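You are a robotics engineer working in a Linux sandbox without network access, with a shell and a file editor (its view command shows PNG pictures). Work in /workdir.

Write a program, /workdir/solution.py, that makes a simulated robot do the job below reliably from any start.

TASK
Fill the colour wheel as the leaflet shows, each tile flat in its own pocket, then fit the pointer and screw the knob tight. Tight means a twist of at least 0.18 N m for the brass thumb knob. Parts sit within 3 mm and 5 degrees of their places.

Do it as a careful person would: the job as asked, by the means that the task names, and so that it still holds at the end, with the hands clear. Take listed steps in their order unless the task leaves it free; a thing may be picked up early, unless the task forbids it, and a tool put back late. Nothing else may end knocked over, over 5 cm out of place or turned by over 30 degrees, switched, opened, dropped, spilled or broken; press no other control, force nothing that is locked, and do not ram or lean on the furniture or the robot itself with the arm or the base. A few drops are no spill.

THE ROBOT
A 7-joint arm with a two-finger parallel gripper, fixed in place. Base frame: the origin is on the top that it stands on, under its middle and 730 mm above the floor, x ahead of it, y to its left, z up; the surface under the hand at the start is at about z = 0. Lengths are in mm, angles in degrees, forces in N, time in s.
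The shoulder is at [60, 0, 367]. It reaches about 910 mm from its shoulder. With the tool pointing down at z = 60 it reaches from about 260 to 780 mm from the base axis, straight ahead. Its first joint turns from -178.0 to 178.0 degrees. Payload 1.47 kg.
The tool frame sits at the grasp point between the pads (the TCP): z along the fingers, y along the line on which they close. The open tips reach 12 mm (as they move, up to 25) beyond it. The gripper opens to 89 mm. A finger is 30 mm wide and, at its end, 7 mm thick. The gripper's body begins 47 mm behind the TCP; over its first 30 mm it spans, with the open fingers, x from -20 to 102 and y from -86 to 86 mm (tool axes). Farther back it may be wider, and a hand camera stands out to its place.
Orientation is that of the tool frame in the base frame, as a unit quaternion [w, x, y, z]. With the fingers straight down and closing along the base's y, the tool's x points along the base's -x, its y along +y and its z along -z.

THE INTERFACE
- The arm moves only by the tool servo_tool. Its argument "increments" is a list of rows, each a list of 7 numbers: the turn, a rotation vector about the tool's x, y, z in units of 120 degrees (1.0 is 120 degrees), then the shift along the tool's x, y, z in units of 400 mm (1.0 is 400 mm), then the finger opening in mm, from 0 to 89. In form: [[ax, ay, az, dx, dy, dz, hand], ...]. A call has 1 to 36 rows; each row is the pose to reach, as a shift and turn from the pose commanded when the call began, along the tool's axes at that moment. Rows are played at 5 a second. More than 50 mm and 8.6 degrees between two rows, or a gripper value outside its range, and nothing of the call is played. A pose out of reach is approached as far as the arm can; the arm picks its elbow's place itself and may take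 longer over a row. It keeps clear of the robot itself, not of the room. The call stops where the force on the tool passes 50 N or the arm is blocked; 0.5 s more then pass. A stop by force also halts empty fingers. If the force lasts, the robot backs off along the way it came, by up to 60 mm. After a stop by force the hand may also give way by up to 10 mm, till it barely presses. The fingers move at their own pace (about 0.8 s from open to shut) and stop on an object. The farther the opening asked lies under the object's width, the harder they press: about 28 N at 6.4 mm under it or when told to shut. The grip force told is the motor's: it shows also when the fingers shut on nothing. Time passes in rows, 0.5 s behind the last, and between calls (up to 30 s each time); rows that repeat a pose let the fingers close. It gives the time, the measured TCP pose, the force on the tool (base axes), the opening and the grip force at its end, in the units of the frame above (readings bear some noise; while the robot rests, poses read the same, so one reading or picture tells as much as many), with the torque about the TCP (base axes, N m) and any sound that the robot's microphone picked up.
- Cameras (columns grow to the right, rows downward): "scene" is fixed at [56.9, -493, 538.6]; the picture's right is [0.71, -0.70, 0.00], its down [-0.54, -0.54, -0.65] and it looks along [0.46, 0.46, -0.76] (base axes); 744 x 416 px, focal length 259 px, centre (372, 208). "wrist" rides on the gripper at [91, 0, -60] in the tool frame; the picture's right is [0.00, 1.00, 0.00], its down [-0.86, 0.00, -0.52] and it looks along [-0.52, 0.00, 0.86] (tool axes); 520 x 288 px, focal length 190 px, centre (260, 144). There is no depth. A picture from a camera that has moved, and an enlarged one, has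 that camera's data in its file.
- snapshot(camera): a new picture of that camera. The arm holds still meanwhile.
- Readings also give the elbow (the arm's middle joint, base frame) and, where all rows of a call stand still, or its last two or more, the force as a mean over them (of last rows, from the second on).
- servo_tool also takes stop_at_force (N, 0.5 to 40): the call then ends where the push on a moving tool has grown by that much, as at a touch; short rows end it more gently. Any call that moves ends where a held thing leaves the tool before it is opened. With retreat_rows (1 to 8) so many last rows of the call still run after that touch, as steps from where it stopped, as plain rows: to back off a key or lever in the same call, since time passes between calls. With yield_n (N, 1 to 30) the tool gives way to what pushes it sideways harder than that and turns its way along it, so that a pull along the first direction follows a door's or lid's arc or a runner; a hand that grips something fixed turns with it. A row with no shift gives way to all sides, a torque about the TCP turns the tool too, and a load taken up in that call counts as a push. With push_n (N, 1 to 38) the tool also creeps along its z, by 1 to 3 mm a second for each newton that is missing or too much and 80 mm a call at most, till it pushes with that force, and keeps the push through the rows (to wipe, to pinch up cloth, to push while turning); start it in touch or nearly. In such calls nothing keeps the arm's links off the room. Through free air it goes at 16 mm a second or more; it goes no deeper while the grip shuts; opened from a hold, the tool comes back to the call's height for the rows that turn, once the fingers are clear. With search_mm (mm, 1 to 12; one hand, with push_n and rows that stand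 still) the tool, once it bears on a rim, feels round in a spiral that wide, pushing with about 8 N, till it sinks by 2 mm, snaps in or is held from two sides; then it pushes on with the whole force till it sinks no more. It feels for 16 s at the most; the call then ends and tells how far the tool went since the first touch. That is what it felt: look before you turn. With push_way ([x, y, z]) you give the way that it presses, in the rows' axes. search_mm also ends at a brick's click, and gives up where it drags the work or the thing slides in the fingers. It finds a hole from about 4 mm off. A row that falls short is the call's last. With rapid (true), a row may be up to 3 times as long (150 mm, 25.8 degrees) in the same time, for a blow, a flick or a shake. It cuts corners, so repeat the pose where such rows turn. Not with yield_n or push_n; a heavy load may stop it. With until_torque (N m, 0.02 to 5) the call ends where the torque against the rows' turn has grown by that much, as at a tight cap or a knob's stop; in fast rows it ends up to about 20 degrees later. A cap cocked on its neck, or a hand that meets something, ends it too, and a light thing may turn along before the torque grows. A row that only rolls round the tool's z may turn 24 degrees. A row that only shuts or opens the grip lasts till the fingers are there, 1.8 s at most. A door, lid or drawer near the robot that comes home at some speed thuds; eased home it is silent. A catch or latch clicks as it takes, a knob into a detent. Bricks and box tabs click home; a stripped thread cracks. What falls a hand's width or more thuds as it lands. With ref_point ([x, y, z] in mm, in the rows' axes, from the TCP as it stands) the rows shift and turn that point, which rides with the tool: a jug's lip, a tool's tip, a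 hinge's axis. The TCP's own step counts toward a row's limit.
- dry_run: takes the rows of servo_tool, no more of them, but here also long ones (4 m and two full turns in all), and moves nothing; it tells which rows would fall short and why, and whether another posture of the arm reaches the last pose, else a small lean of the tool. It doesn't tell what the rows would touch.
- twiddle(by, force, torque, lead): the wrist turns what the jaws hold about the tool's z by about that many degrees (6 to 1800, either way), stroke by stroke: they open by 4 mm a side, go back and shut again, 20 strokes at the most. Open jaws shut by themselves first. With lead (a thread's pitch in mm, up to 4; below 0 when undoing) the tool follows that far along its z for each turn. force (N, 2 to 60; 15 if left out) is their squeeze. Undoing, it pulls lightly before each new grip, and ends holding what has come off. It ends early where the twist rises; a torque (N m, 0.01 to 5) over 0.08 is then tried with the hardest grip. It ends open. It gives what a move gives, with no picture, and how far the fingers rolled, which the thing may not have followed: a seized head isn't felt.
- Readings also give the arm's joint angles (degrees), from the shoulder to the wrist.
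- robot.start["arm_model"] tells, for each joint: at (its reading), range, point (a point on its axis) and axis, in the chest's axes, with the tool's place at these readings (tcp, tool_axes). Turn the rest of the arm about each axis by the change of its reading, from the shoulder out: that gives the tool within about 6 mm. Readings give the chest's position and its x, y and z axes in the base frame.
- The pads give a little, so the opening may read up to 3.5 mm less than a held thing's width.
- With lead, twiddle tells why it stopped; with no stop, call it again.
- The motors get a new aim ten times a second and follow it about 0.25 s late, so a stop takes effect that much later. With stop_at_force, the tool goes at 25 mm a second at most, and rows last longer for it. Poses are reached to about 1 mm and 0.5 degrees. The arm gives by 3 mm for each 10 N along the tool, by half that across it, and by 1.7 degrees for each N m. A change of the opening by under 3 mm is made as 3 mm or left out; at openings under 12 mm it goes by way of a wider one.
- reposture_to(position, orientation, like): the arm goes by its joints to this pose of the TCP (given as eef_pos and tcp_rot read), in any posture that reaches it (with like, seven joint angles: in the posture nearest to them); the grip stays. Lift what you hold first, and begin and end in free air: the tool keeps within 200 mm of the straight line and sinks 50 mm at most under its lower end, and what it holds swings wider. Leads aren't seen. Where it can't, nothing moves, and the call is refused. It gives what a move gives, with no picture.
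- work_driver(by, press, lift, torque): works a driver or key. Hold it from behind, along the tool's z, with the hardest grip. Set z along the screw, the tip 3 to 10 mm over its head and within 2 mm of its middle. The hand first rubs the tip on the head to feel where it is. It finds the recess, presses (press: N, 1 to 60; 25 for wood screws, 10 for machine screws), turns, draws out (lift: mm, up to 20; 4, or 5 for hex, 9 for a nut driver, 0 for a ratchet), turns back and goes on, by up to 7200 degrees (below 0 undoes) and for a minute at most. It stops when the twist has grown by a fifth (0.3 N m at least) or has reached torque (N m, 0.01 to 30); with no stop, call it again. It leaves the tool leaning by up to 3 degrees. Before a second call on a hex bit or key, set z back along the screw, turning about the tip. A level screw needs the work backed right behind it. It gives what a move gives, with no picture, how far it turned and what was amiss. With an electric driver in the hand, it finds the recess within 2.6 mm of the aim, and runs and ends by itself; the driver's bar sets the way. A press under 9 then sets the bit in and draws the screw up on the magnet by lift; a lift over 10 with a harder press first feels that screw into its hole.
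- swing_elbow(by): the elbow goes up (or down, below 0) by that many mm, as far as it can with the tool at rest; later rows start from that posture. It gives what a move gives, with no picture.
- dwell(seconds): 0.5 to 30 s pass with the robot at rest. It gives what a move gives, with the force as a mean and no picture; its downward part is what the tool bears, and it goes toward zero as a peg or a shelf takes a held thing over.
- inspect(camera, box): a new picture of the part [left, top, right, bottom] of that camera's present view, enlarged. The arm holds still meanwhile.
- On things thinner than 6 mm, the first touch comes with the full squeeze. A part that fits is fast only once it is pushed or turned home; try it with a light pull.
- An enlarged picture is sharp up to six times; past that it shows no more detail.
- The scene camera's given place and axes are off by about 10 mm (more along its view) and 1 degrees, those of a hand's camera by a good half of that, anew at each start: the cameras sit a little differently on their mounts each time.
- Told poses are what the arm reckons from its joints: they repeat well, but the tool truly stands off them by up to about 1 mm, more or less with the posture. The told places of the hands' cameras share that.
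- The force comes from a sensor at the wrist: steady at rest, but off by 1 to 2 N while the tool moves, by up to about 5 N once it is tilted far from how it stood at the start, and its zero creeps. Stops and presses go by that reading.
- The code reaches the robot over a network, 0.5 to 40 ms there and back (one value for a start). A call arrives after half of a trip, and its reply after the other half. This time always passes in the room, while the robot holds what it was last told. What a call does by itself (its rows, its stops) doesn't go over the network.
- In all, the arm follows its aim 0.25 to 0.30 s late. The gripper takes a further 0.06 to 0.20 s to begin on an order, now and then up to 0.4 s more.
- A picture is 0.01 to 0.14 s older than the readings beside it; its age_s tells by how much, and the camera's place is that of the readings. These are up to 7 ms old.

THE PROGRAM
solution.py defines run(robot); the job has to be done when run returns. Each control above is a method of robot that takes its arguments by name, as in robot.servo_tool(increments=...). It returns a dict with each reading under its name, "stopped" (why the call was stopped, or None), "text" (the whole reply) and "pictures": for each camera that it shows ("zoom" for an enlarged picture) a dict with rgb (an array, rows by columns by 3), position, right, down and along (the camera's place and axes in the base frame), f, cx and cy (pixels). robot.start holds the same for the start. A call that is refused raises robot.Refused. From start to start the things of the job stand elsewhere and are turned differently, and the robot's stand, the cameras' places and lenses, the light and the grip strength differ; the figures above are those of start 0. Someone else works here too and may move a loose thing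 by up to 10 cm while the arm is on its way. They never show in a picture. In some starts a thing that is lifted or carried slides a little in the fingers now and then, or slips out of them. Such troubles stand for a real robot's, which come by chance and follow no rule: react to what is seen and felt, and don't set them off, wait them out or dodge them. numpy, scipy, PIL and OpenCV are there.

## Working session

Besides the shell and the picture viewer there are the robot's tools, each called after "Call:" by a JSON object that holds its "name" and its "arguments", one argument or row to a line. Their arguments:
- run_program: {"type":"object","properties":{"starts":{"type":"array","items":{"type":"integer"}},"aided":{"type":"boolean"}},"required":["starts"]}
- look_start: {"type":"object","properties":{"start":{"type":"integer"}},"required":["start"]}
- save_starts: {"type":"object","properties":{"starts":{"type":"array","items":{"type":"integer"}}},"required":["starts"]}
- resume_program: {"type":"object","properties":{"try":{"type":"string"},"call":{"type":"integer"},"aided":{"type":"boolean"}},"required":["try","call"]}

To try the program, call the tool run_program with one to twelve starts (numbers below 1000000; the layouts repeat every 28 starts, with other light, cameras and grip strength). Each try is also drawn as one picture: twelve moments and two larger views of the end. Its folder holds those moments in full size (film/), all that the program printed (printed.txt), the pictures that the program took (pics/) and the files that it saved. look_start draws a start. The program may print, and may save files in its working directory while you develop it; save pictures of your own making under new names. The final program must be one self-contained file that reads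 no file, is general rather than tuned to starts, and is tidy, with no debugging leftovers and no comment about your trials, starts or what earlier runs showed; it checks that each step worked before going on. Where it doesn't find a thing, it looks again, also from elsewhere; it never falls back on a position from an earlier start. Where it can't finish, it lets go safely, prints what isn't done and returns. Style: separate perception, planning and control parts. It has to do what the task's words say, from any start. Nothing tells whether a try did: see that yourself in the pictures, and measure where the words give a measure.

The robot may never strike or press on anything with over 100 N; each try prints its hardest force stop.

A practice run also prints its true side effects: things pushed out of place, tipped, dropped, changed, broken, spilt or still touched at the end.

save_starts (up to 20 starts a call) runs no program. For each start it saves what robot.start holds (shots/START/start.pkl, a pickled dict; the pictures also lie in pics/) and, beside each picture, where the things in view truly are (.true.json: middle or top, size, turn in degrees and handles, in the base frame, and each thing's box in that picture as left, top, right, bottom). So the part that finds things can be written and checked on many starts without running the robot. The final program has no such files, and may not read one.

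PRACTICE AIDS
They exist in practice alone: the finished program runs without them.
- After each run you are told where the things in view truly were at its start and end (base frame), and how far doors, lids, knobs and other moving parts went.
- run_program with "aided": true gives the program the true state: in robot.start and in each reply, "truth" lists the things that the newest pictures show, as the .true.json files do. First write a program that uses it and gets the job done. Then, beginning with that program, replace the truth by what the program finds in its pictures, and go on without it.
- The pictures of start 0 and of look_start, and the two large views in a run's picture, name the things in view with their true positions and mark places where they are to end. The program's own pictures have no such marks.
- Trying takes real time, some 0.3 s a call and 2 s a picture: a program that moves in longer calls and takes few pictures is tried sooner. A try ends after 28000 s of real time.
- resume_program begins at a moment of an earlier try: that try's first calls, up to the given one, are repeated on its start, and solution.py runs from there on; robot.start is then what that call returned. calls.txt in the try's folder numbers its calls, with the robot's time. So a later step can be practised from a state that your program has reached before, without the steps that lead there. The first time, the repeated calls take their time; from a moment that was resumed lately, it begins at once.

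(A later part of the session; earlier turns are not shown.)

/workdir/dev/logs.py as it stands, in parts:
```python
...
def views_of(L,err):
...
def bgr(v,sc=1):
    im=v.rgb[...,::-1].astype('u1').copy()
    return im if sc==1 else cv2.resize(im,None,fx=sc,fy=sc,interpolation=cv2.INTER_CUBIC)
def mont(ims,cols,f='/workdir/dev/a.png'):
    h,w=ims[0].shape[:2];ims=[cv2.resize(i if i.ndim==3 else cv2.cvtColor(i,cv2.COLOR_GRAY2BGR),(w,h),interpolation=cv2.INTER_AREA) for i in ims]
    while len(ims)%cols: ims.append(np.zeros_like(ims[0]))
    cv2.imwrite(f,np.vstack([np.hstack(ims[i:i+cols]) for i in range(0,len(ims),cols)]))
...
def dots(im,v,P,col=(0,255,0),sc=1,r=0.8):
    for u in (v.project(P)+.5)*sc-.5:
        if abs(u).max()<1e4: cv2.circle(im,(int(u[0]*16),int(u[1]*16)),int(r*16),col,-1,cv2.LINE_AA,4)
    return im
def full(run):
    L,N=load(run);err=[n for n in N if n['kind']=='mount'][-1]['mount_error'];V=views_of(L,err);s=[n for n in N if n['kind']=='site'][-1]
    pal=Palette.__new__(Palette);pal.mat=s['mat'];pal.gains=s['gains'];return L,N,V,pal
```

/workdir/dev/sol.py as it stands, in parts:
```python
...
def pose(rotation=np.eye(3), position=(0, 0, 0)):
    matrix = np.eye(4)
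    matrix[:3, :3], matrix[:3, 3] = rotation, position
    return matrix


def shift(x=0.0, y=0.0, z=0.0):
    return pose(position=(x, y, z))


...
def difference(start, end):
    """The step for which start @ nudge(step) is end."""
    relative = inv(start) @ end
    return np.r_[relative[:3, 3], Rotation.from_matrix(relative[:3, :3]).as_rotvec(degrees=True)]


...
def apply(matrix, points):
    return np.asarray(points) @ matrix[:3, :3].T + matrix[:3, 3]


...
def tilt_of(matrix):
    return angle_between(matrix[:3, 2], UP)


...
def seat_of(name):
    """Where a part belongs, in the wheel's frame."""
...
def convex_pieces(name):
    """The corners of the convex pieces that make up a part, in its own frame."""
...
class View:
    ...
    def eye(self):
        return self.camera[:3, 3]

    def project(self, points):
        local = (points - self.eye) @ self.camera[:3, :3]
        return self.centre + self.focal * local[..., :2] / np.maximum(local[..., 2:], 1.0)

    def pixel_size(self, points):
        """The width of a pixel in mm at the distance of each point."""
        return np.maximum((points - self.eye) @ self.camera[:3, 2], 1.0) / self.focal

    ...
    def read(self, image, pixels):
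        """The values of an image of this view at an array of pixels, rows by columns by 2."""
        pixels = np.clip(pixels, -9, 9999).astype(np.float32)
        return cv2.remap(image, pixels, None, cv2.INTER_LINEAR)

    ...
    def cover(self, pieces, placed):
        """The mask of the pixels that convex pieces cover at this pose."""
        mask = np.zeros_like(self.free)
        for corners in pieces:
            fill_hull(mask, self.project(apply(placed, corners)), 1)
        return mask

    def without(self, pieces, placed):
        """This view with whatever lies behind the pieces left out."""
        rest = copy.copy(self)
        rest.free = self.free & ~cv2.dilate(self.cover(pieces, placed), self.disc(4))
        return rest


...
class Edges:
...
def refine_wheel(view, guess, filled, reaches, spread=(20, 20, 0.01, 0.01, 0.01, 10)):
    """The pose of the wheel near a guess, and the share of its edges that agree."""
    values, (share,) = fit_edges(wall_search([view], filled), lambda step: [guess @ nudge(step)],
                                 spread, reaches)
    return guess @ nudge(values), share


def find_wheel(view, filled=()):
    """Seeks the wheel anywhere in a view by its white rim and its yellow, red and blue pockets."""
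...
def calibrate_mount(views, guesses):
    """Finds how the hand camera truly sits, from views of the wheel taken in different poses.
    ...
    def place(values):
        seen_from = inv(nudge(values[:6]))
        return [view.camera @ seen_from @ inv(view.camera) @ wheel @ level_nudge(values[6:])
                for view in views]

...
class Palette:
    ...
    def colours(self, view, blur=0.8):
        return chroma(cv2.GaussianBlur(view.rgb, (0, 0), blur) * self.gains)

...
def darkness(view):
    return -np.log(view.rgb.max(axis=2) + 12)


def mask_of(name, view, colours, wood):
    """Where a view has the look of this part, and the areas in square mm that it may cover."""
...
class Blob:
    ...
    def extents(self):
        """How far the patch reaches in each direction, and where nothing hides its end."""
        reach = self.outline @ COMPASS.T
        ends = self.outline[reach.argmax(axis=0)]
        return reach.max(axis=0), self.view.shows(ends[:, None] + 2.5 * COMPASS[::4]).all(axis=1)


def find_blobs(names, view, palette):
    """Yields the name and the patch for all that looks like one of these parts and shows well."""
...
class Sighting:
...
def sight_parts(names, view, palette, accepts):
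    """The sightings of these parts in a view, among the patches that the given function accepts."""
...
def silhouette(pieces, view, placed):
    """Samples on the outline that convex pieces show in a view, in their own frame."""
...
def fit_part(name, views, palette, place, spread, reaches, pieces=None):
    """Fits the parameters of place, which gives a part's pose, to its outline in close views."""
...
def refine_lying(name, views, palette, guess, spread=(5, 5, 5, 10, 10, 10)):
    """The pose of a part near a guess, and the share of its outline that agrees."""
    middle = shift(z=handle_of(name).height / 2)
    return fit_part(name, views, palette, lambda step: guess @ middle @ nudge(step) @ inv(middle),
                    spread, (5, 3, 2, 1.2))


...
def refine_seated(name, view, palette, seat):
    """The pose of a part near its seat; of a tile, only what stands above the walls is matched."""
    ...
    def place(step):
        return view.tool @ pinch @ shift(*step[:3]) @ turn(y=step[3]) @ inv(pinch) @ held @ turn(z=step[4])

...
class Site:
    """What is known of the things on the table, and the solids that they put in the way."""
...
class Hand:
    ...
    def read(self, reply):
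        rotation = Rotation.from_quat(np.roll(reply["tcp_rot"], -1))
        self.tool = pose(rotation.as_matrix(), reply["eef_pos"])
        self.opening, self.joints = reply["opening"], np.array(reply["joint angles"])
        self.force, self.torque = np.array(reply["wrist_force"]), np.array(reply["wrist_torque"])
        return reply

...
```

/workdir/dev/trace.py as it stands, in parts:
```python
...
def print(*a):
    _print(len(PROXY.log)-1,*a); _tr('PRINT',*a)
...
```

View /workdir/dev/a.png

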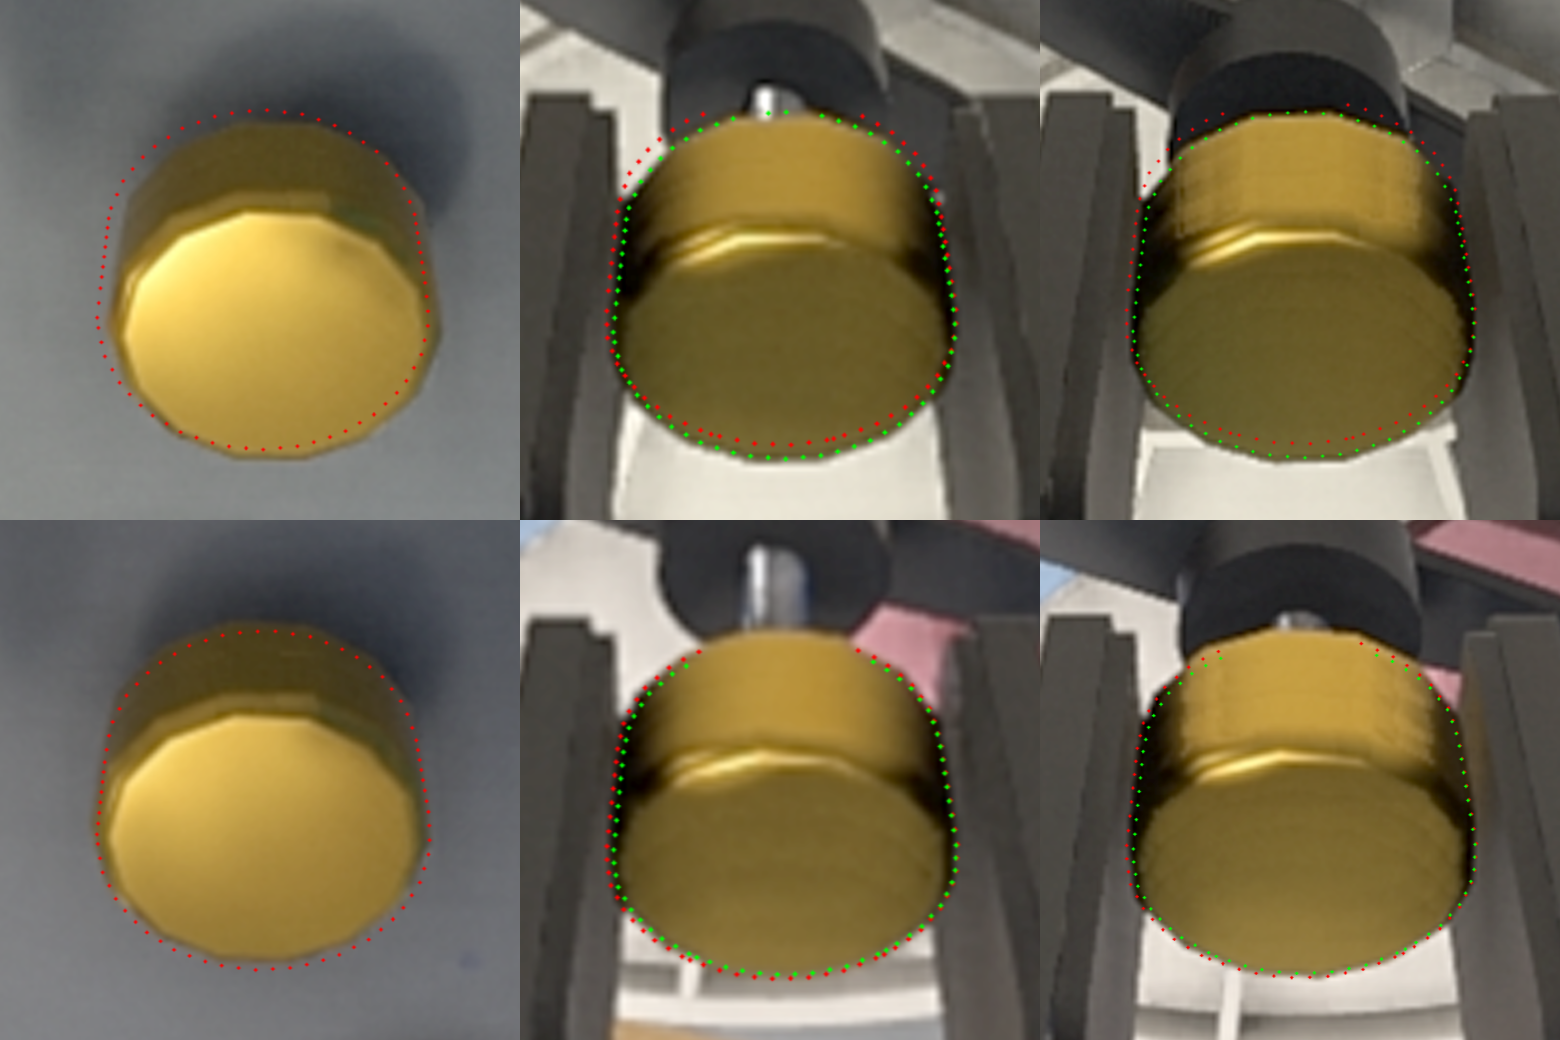

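```bash
cd /workdir/dev && cat >> logs.py <<'E'
def recal(run):
    L,N,V,pal=full(run);V=views_of(L,np.eye(4));views=[V[i] for i in sorted(V) if V[i].tool is not None][:5]
    e,w,s=calibrate_mount(views,[find_wheel(v) for v in views]);return L,N,views_of(L,e),pal
def crop(v,marks,centre,half,size=390,sc=5):
    im=bgr(v,sc);im=(255*(im/255.)**0.7).astype('u1')
    for P,col in marks: dots(im,v,P,col,sc,r=1.6*half/24/v.pixel_size(centre)/6+0.4)
    u=(v.project(centre)+.5)*sc;h=int(half/v.pixel_size(centre)*sc)
    return cv2.resize(cv2.getRectSubPix(im,(2*h,2*h),tuple(u)),(size,size),interpolation=cv2.INTER_AREA)
def sil(name,v,at): return apply(at,silhouette(convex_pieces(name),v,at)[0])
E
python - <<'E'
from logs import *
ims=[]
for run in ('016_start3','016_start8'):
    L,N,V,pal=recal(run)
    m=[n for n in N if n['kind']=='measure' and n['name']=='knob'][-1]
    cs=[c for c in V if c<=m['call']][-4:]
    at,sh=refine_lying('knob',[V[c] for c in cs],pal,m['pose']);print(at[:3,3],tilt_of(at),sh)
    for c in cs: ims.append(crop(V[c],[(sil('knob',V[c],at),(0,0,255))],apply(at,(0,0,10)),24))
w=[n for n in N if n['kind']=='wheel'][-1]
for c in (463,465,467,469):
    v=V[c];wh,ws=refine_wheel(v.without(convex_pieces('pointer'),w['pose']@seat_of('pointer')),w['pose'],w['fitted'],(5,3,2,1.2),(5,5,1,.2,.2,3))
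    s=wh@seat_of('knob')
    at,sh=fit_part('knob',[v],pal,lambda st:s@shift(z=6+st[0]),(8,),(6,4,2,1.2))
    p,ps=refine_seated('pointer',v.without(convex_pieces('knob'),at),pal,wh@seat_of('pointer'))
    print(c,difference(w['pose'],wh),ws,'knob',difference(s,at)[2],sh,'pointer',difference(wh@seat_of('pointer'),p),ps)
    ims.append(crop(v,[(sil('knob',v,at),(0,0,255)),(sil('pointer',v,p),(0,255,0))],apply(at,(0,0,4)),30))
mont(ims,4)
E
```

```text
[ 390.56 -124.67   11.13] 0.9594693114524415 0.866215975805017
[ 187.45 -376.86   10.82] 1.8020022387703758 0.921337327655943
463 [ 0.46  0.2   0.04 -0.06 -0.07  0.06] 0.7619047619047619 knob 8.69358187152288 0.8181818181818182 pointer [-0.27  0.95 -0.19  0.04 -0.16  0.24] 0.8981481481481481
465 [ 0.8   0.24 -0.26  0.09 -0.01 -0.04] 0.866913123844732 knob 3.279829272847607 0.7538461538461538 pointer [ 1.77  0.12 -0.27 -0.06 -0.32  0.65] 0.7253521126760564
467 [ 0.53  0.65 -0.03  0.09  0.01 -0.14] 0.8534322820037106 knob 0.4662571449692905 0.7164179104477612 pointer [ 1.13  0.08 -0.31 -0.25 -0.44  0.67] 0.7777777777777778
469 [ 0.02  0.22 -0.26  0.02  0.02 -0.04] 0.7927756653992395 knob -0.5383589299686236 0.9384615384615385 pointer [ 0.23  0.98 -0.59  0.07  0.2   0.53] 0.7443609022556391
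```

View /workdir/dev/a.png

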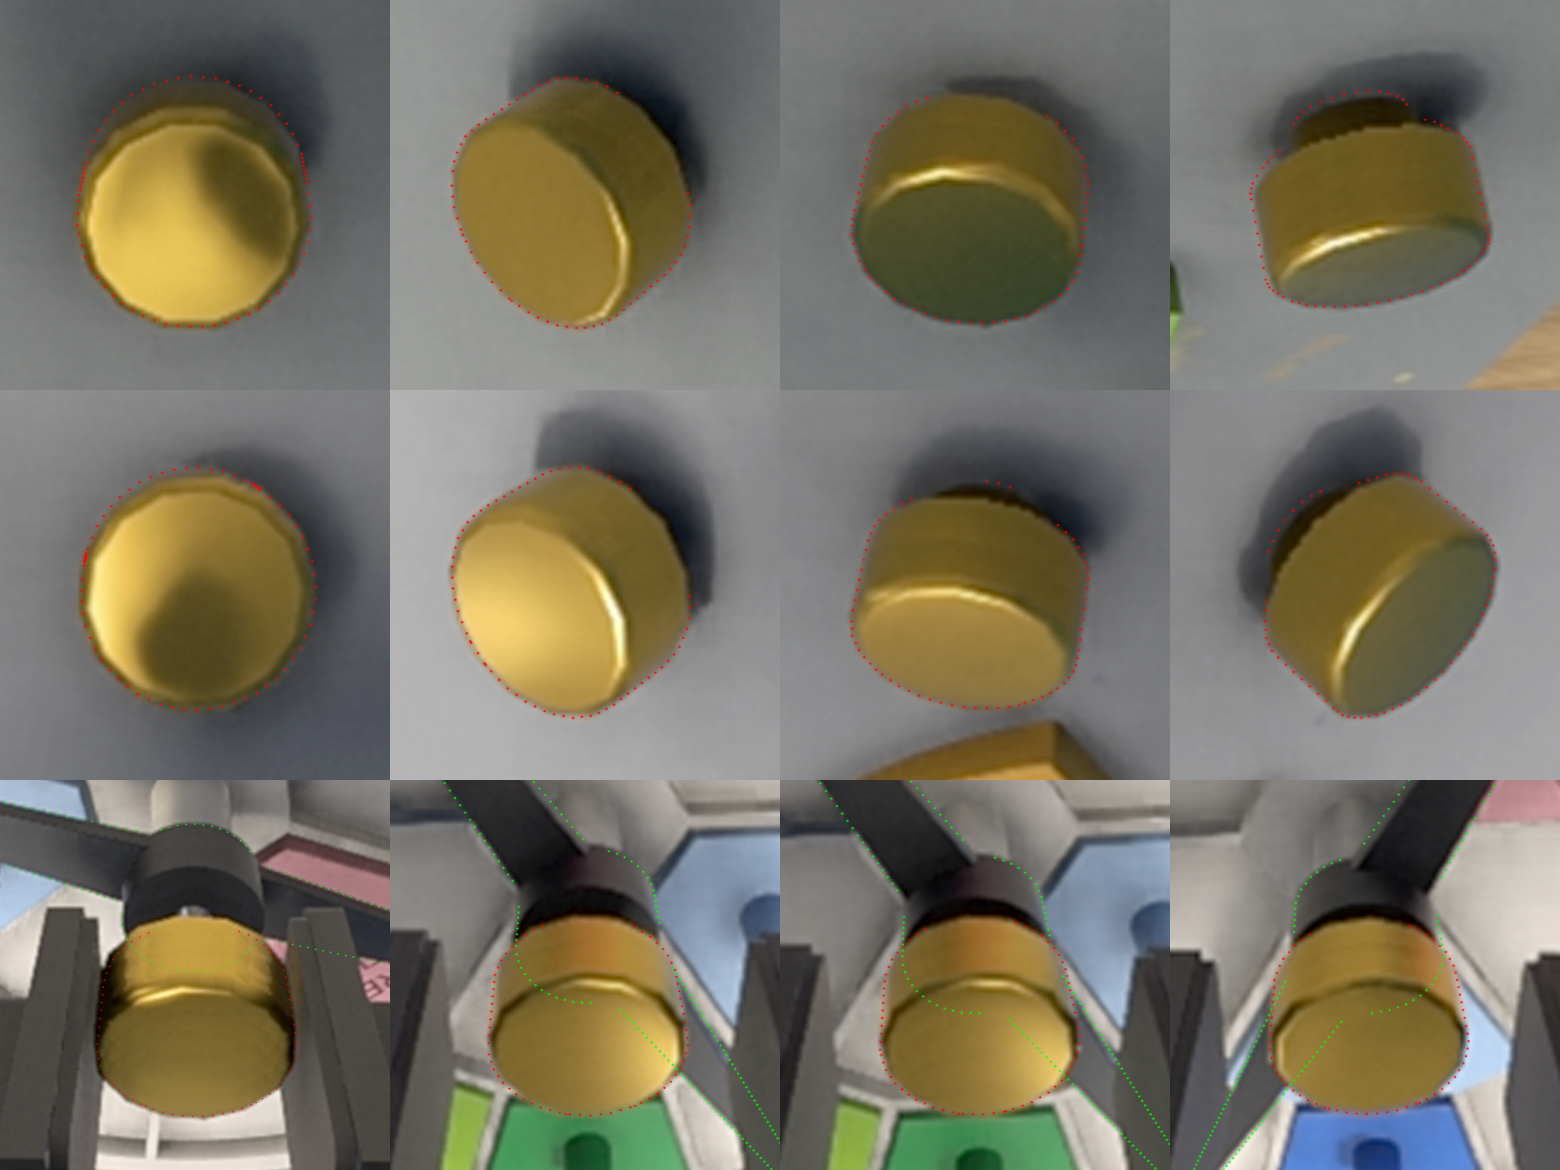

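```bash
cd /workdir/dev && grep -n "yellow\|PRINT" ../runs/015_start0/trace.txt | head -20 | cut -c1-160; ls ../runs/015_start0/pics | wc -l; ls ../runs/015_start0/pics | sed -n '60,110p' | tr '\n' ' '; python - <<'E'
from logs import *
L,N,V,pal=recal('016_start8');ims=[]
for c in (405,407,414,418):
    if c not in V: continue
    v=V[c];col=pal.colours(v);m,_=mask_of('pointer',v,col,None);im=bgr(v);im[m>0]=(0,0,255);im[v.free==0]//=2
    print(c,[(b.place,b.extents()[1].mean()) for _,b in find_blobs(['pointer'],v,pal)]);ims+=[bgr(v),im]
mont(ims,2)
E
```

```text
7:39 t65 survey {'blue': 0.6, 'red': 1.0, 'yellow': 1.2, 'green': 1.1, 'violet': 3.5, 'orange': 1.6, 'red violet': 1.3, 'red orange': 0.8, 'yellow orange': 1.8,
23:62 t121 PRINT setback: a move ended early: fell short
49:109 t207 measure yellow 2 [486.03 234.58  12.32] yaw -147.57 tilt 1.19 0.94
50:109 t207  grip yellow pitch 0.00 [ 29. 486.  48.  -6.  -0.   0.] [-18. 265.  70.  54.  -0.  -0.]
60:125 t243  seated yellow [ 0.4  -4.75 -0.32 -0.57 -0.42 -2.48] 0.87
61:125 t243 PRINT setback: the yellow does not sit right
576
088_zoom.png 093_zoom.json 093_zoom.png 096_zoom.json 096_zoom.png 105_zoom.json 105_zoom.png 107_zoom.json 107_zoom.png 110_zoom.json 110_zoom.png 112_zoom.json 112_zoom.png 117_zoom.json 117_zoom.png 120_zoom.json 120_zoom.png 127_zoom.json 127_zoom.png 129_zoom.json 129_zoom.png 132_zoom.json 132_zoom.png 134_zoom.json 134_zoom.png 139_zoom.json 139_zoom.png 142_zoom.json 142_zoom.png 150_zoom.json 150_zoom.png 153_wrist.json 153_wrist.png 156_zoom.json 156_zoom.png 159_wrist.json 159_wrist.png 161_zoom.json 161_zoom.png 163_wrist.json 163_wrist.png 165_zoom.json 165_zoom.png 167_wrist.json 167_wrist.png 169_zoom.json 169_zoom.png 172_wrist.json 172_wrist.png 174_zoom.json 174_zoom.png 405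 [(array([ 464.78, -307.22,   18.  ]), np.float64(0.875)), (array([ 581.46, -314.34,   18.  ]), np.float64(1.0)), (array([379.74,  24.29,  18.  ]), np.float64(1.0)), (array([453.07, -41.52,  18.  ]), np.float64(1.0)), (array([427.25,  18.87,  18.  ]), np.float64(1.0)), (array([ 471.17, -103.9 ,   18.  ]), np.float64(1.0)), (array([ 583.59, -190.32,   18.  ]), np.float64(1.0))]
407 [(array([ 627.91, -326.05,   18.  ]), np.float64(0.6875)), (array([ 214.61, -221.24,   18.  ]), np.float64(1.0)), (array([ 626.07, -317.94,   18.  ]), np.float64(0.625)), (array([ 291.39, -202.27,   18.  ]), np.float64(1.0)), (array([ 360.01, -206.16,   18.  ]), np.float64(1.0)), (array([ 230.99, -178.53,   18.  ]), np.float64(1.0)), (array([ 305.69, -143.78,   18.  ]), np.float64(1.0)), (array([ 352.22, -134.48,   18.  ]), np.float64(1.0)), (array([ 277.01, -108.96,   18.  ]), np.float64(1.0)), (array([205.46, -55.51,  18.  ]), np.float64(1.0)), (array([ 565.36, -202.83,   18.  ]), np.float64(1.0)), (array([274.69, -45.7 ,  18.  ]), np.float64(1.0)), (array([376.65, -71.07,  18.  ]), np.float64(1.0)), (array([230.29,  -5.04,  18.  ]), np.float64(1.0)), (array([352.95, -36.81,  18.  ]), np.float64(1.0)), (array([435.44, -55.05,  18.  ]), np.float64(1.0)), (array([289.94,  21.2 ,  18.  ]), np.float64(1.0)), (array([390.54,  -5.54,  18.  ]), np.float64(1.0)), (array([361.51,  20.94,  18.  ]), np.float64(1.0))]
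414 [(array([665.11, -79.1 ,  18.  ]), np.float64(1.0)), (array([651.47,  35.53,  18.  ]), np.float64(1.0)), (array([378.03, 192.03,  18.  ]), np.float64(1.0)), (array([1035.  ,   86.49,   18.  ]), np.float64(0.65625))]
418 [(array([ 711.63, -363.7 ,   18.  ]), np.float64(0.6875)), (array([ 561.17, -244.91,   18.  ]), np.float64(1.0)), (array([ 665.98, -103.18,   18.  ]), np.float64(1.0)), (array([ 714.91, -105.46,   18.  ]), np.float64(1.0)), (array([651.56,  35.97,  18.  ]), np.float64(1.0))]
```

View /workdir/dev/a.png

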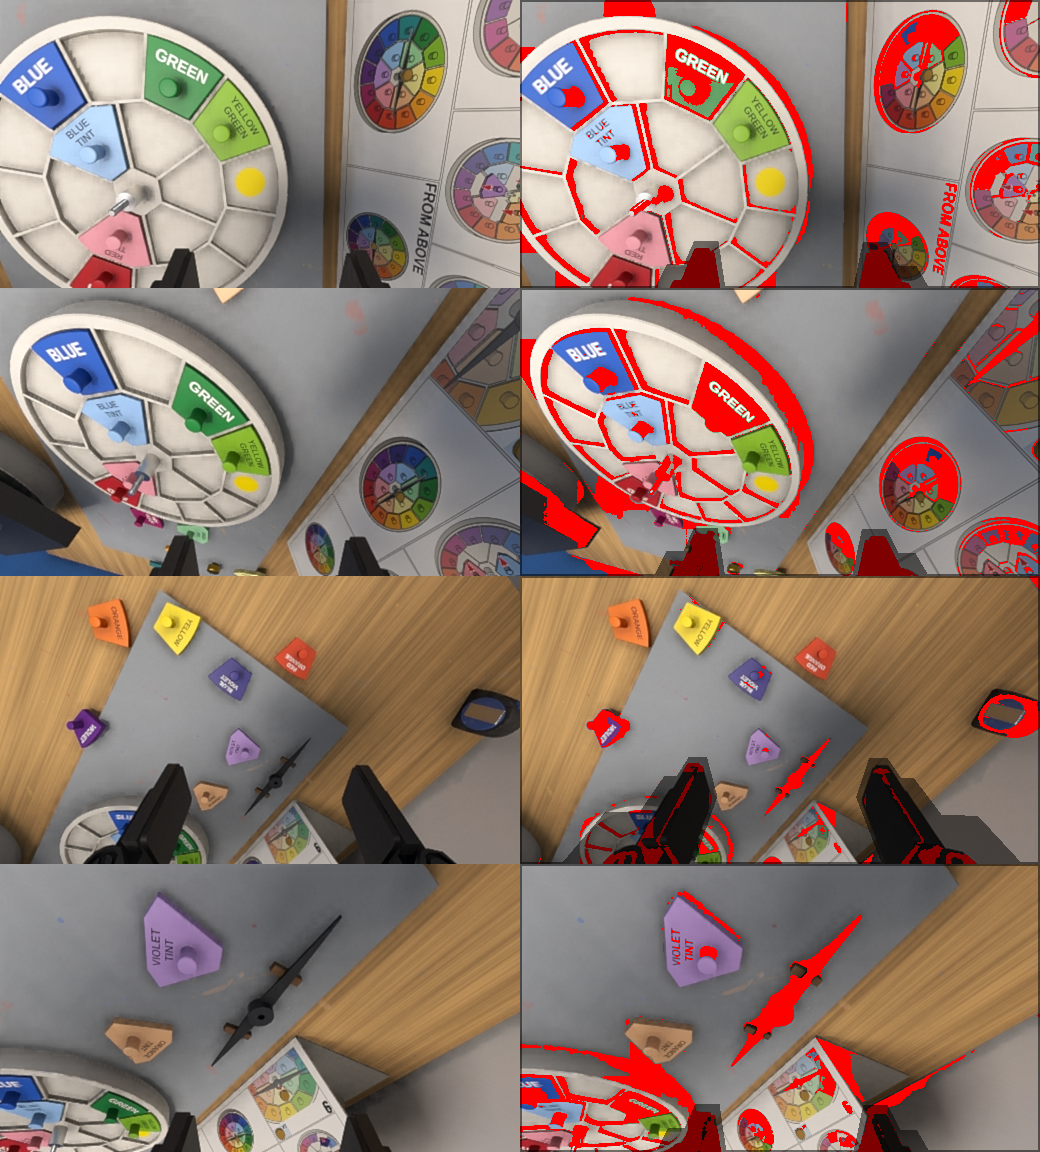

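```bash
cd /workdir/dev && cat > t26.py <<'E'
from logs import *
for run in sys.argv[1:]:
    L,N,V,pal=full(run);out=[]
    w=[n for n in N if n['kind']=='mount'][-1]['wheel'];s=[n for n in N if n['kind']=='site'][-1]
    site=Site(w,s['mat']);site.leaflet=s['leaflet']
    cs=[c for c in V if V[c].tool is not None and (V[c].focal<200 or c>400 and V[c].focal<260)][:40]
    for c in cs:
        v=V[c];m,_=mask_of('pointer',v,pal.colours(v),None);d=darkness(v)
        for x in sight_parts(['pointer'],v,pal,site.accepts):
            pcs=convex_pieces('pointer');cov=v.cover(pcs,x.pose)&v.free;hub=v.cover(pcs[1:],x.pose)&v.free
            side=[np.median(v.read(d,v.project(apply(x.pose,[(u,sg*24,0) for u in range(-70,71,10)]))[None])) for sg in (-1,1)]
            out.append(f"   {c} {x.blob.place[:2].round()} doubt {x.doubt:.1f} fill {m[cov>0].mean():.2f} hub {m[hub>0].mean():.2f} contrast {np.median(d[cov>0])-max(side):.2f} z {x.pose[2,3]:.0f}")
    print(run,w[:2,3]);print('\n'.join(out))
E
python t26.py 016_start8 016_start3 016_start15 016_start11 015_start3 2>&1 | head -90
```

```text
/workdir/dev/t26.py:12: RuntimeWarning: Mean of empty slice.
  out.append(f"   {c} {x.blob.place[:2].round()} doubt {x.doubt:.1f} fill {m[cov>0].mean():.2f} hub {m[hub>0].mean():.2f} contrast {np.median(d[cov>0])-max(side):.2f} z {x.pose[2,3]:.0f}")
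numpy/_core/_methods.py:144: RuntimeWarning: invalid value encountered in scalar divide
  ret = ret.dtype.type(ret / rcount)
016_start8 [356.71 -77.66]
   20 [651.  36.] doubt 0.4 fill 0.93 hub 0.96 contrast 0.59 z 10
   22 [649.  35.] doubt 1.6 fill 0.85 hub 0.88 contrast 0.50 z 13
   22 [ 333. -181.] doubt 1.1 fill 0.02 hub 0.00 contrast -0.05 z 23
   25 [ 359. -200.] doubt 2.1 fill 0.36 hub 0.18 contrast -0.31 z 11
   32 [468. -29.] doubt 2.5 fill 0.36 hub 0.32 contrast 0.22 z 5
   34 [652.  33.] doubt 0.6 fill 0.94 hub 0.97 contrast 0.85 z 16
   36 [ 462. -135.] doubt 1.3 fill 0.13 hub 0.05 contrast -0.43 z 9
   42 [ -26. -334.] doubt 1.4 fill 0.11 hub 0.13 contrast 0.21 z -10
   414 [652.  36.] doubt 0.3 fill 0.94 hub 0.98 contrast 0.73 z 13
016_start3 [310.04 255.25]
   14 [433. 544.] doubt 0.4 fill 0.92 hub 0.97 contrast 0.55 z 11
   16 [230. 160.] doubt 2.1 fill 0.21 hub 0.22 contrast -0.56 z 10
   16 [437. 541.] doubt 0.2 fill 0.93 hub 0.94 contrast 0.75 z 13
   18 [434. 542.] doubt 0.3 fill 0.94 hub 0.96 contrast 0.62 z 11
   20 [435. 545.] doubt 0.4 fill 0.89 hub 0.87 contrast 0.41 z 12
   20 [383. 175.] doubt 1.5 fill 0.02 hub 0.00 contrast -0.73 z -5
   22 [241. 328.] doubt 2.2 fill 0.23 hub 0.23 contrast -0.24 z 10
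   22 [312. 255.] doubt 2.5 fill 0.20 hub 0.24 contrast -0.04 z 4
   401 [244. 217.] doubt 2.1 fill 0.18 hub 0.04 contrast -0.13 z 9
   404 [392. 269.] doubt 2.8 fill 0.19 hub 0.50 contrast -0.27 z 3
   406 [394. 267.] doubt 3.0 fill 0.19 hub 0.53 contrast -0.31 z -1
   445 [394. 269.] doubt 2.9 fill 0.19 hub 0.53 contrast -0.23 z 3
   447 [394. 267.] doubt 3.0 fill 0.19 hub 0.53 contrast -0.34 z -1
   486 [393. 268.] doubt 2.9 fill 0.19 hub 0.52 contrast -0.28 z 4
   488 [393. 268.] doubt 2.9 fill 0.19 hub 0.51 contrast -0.27 z 4
   566 [414. 177.] doubt 2.4 fill 0.44 hub nan contrast -0.33 z 14
   613 [193.  38.] doubt 3.4 fill 0.27 hub 0.05 contrast -1.49 z 11
016_start15 [435.19  -3.61]
   6 [734. 115.] doubt 0.4 fill 0.95 hub 0.99 contrast 0.91 z 13
   15 [712.  88.] doubt 2.2 fill 0.85 hub 0.82 contrast 0.97 z 6
   17 [552. -29.] doubt 0.9 fill 0.07 hub 0.09 contrast -0.52 z 11
   17 [729. 110.] doubt 0.3 fill 0.92 hub 0.98 contrast 0.85 z 13
   19 [538.  51.] doubt 2.5 fill 0.10 hub 0.16 contrast -0.25 z 5
   115 [305.  75.] doubt 2.0 fill 0.65 hub 0.75 contrast -0.77 z 15
   156 [305.  76.] doubt 2.1 fill 0.63 hub 0.75 contrast -0.78 z 15
   197 [306.  76.] doubt 2.1 fill 0.63 hub 0.74 contrast -0.79 z 14
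   409 [ 369. -172.] doubt 2.7 fill 0.34 hub 0.28 contrast -0.16 z 7
   419 [ 376. -166.] doubt 3.1 fill 0.24 hub 0.50 contrast -0.54 z 9
   450 [ 373. -168.] doubt 2.5 fill 0.31 hub 0.17 contrast -0.23 z 9
   532 [ 372. -168.] doubt 2.7 fill 0.55 hub 0.38 contrast -0.12 z 4
   573 [ 372. -168.] doubt 2.6 fill 0.48 hub 0.34 contrast -0.25 z 12
   614 [ 372. -167.] doubt 2.5 fill 0.35 hub 0.21 contrast -0.19 z 8
   619 [355. -82.] doubt 0.8 fill 0.19 hub 0.13 contrast -0.25 z -2
016_start11 [311.09 155.2 ]
   8 [376.  14.] doubt 1.3 fill 0.59 hub 0.78 contrast 0.19 z -7
   10 [216.  -8.] doubt 3.3 fill 0.25 hub 0.17 contrast -0.03 z 14
   10 [255.  64.] doubt 0.6 fill 0.05 hub 0.00 contrast -0.05 z 5
   15 [436. 432.] doubt 1.7 fill 0.92 hub 0.99 contrast 1.01 z 13
   20 [435. 448.] doubt 0.4 fill 0.94 hub 0.97 contrast 0.79 z 14
   22 [434. 424.] doubt 1.5 fill 0.75 hub 0.81 contrast 0.98 z 11
   25 [226. 144.] doubt 1.9 fill 0.40 hub 0.00 contrast 0.06 z 11
   37 [436. 444.] doubt 0.3 fill 0.55 hub 0.36 contrast 0.34 z 21
015_start3 [309.99 255.26]
   14 [433. 543.] doubt 0.4 fill 0.93 hub 0.97 contrast 0.55 z 11
   16 [437. 541.] doubt 0.2 fill 0.93 hub 0.94 contrast 0.75 z 13
   18 [436. 542.] doubt 0.2 fill 0.89 hub 0.94 contrast 0.61 z 11
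   20 [434. 542.] doubt 0.5 fill 0.88 hub 0.84 contrast 0.43 z 12
   20 [385. 184.] doubt 0.9 fill 0.03 hub 0.00 contrast -0.06 z 5
   22 [309. 256.] doubt 2.3 fill 0.21 hub 0.25 contrast 0.02 z 6
   410 [176. 276.] doubt 2.4 fill 0.31 hub 0.56 contrast -0.26 z 3
   420 [171. 294.] doubt 2.9 fill 0.78 hub 0.76 contrast -0.57 z 9
   431 [91. 66.] doubt 1.0 fill 0.95 hub 0.93 contrast 0.18 z 12
   545 [434. 545.] doubt 0.5 fill 0.94 hub 0.97 contrast 0.52 z 12
   547 [438. 542.] doubt 0.2 fill 0.93 hub 0.93 contrast 0.77 z 17
   549 [434. 545.] doubt 0.5 fill 0.91 hub 0.97 contrast -4.14 z 14
   574 [436. 541.] doubt 0.2 fill 0.94 hub 0.97 contrast 0.81 z 15
   665 [226. 372.] doubt 3.4 fill 0.27 hub 0.01 contrast -0.65 z 9
```

```bash
cd /workdir/dev && python - <<'E'
import cv2,numpy as np,glob
from logs import mont
fs=sorted(glob.glob('/workdir/runs/015_start0/pics/1[2-6]*.png'));print([f[-12:] for f in fs])
ims=[]
for f in fs[:12]:
    im=cv2.imread(f);cv2.putText(im,f[-12:],(5,15),0,.5,(0,255,255));ims.append(im)
mont(ims,3)
E
sed -n '50,75p' ../runs/015_start0/trace.txt | cut -c1-150
```

```text
['120_zoom.png', '127_zoom.png', '129_zoom.png', '132_zoom.png', '134_zoom.png', '139_zoom.png', '142_zoom.png', '150_zoom.png', '53_wrist.png', '156_zoom.png', '59_wrist.png', '161_zoom.png', '63_wrist.png', '165_zoom.png', '67_wrist.png', '169_zoom.png']
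109 t207  grip yellow pitch 0.00 [ 29. 486.  48.  -6.  -0.   0.] [-18. 265.  70.  54.  -0.  -0.]
111 t211  pre [0.4  0.67 0.07 0.06 0.07 0.32] 1.00
115 t219  held 1 [-0.39 -0.84 -0.14  0.11  0.58  0.85] 0.97
115 t219  wheel [-0.84 -0.45  0.01 -0.04 -0.02 -0.08] 0.98
118 t222  held 1 [-1.08 -0.36 -0.11 -0.17 -0.93 -0.68] 0.89
118 t222  wheel [ 0.16  0.23  0.35 -0.07 -0.01  0.05] 0.91
119 t223  lined [ 0.36 -0.4   9.09 -0.03  0.07 -0.01] 13.70
120 t224  over seat [-0.5  -0.52  4.19 -0.03  0.07 -0.01] [ 0.2 -0.1 -0.3]
121 t239  over seat [ 1.13 -9.22 -3.12 -0.04  0.07 -0.48] [-0.4  2.1  8.9]
125 t243  wheel [ 2.35 -4.25  0.26 -0.12 -0.03  0.95] 0.57
125 t243  seated yellow [ 0.4  -4.75 -0.32 -0.57 -0.42 -2.48] 0.87
125 t243 PRINT setback: the yellow does not sit right
130 t250  straighten [ -30.6   -7.    -1.6  160.7   11.2   36.6 -109.5]
779 t987  straighten [ -28.8   -6.8   -2.4  160.5   11.3   36.7 -109.9]
1392 t1700  straighten [ -24.8   -6.9   -6.5  160.5   10.3   36.6 -109. ]
2009 t2449  straighten [ -29.8   -7.    -1.3  160.5   11.2   36.9 -109.6]
2626 t3210  straighten [ -24.3   -6.8   -7.1  160.5   10.    36.5 -108.8]
3243 t3983  straighten [ -29.2   -6.8   -2.   160.3   11.    36.8 -109.5]
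3860 t4776  straighten [ -29.6   -6.9   -1.6  160.5   11.1   36.9 -109.4]
4477 t5569  straighten [ -25.1   -7.    -6.4  160.7   10.2   36.5 -109. ]
```

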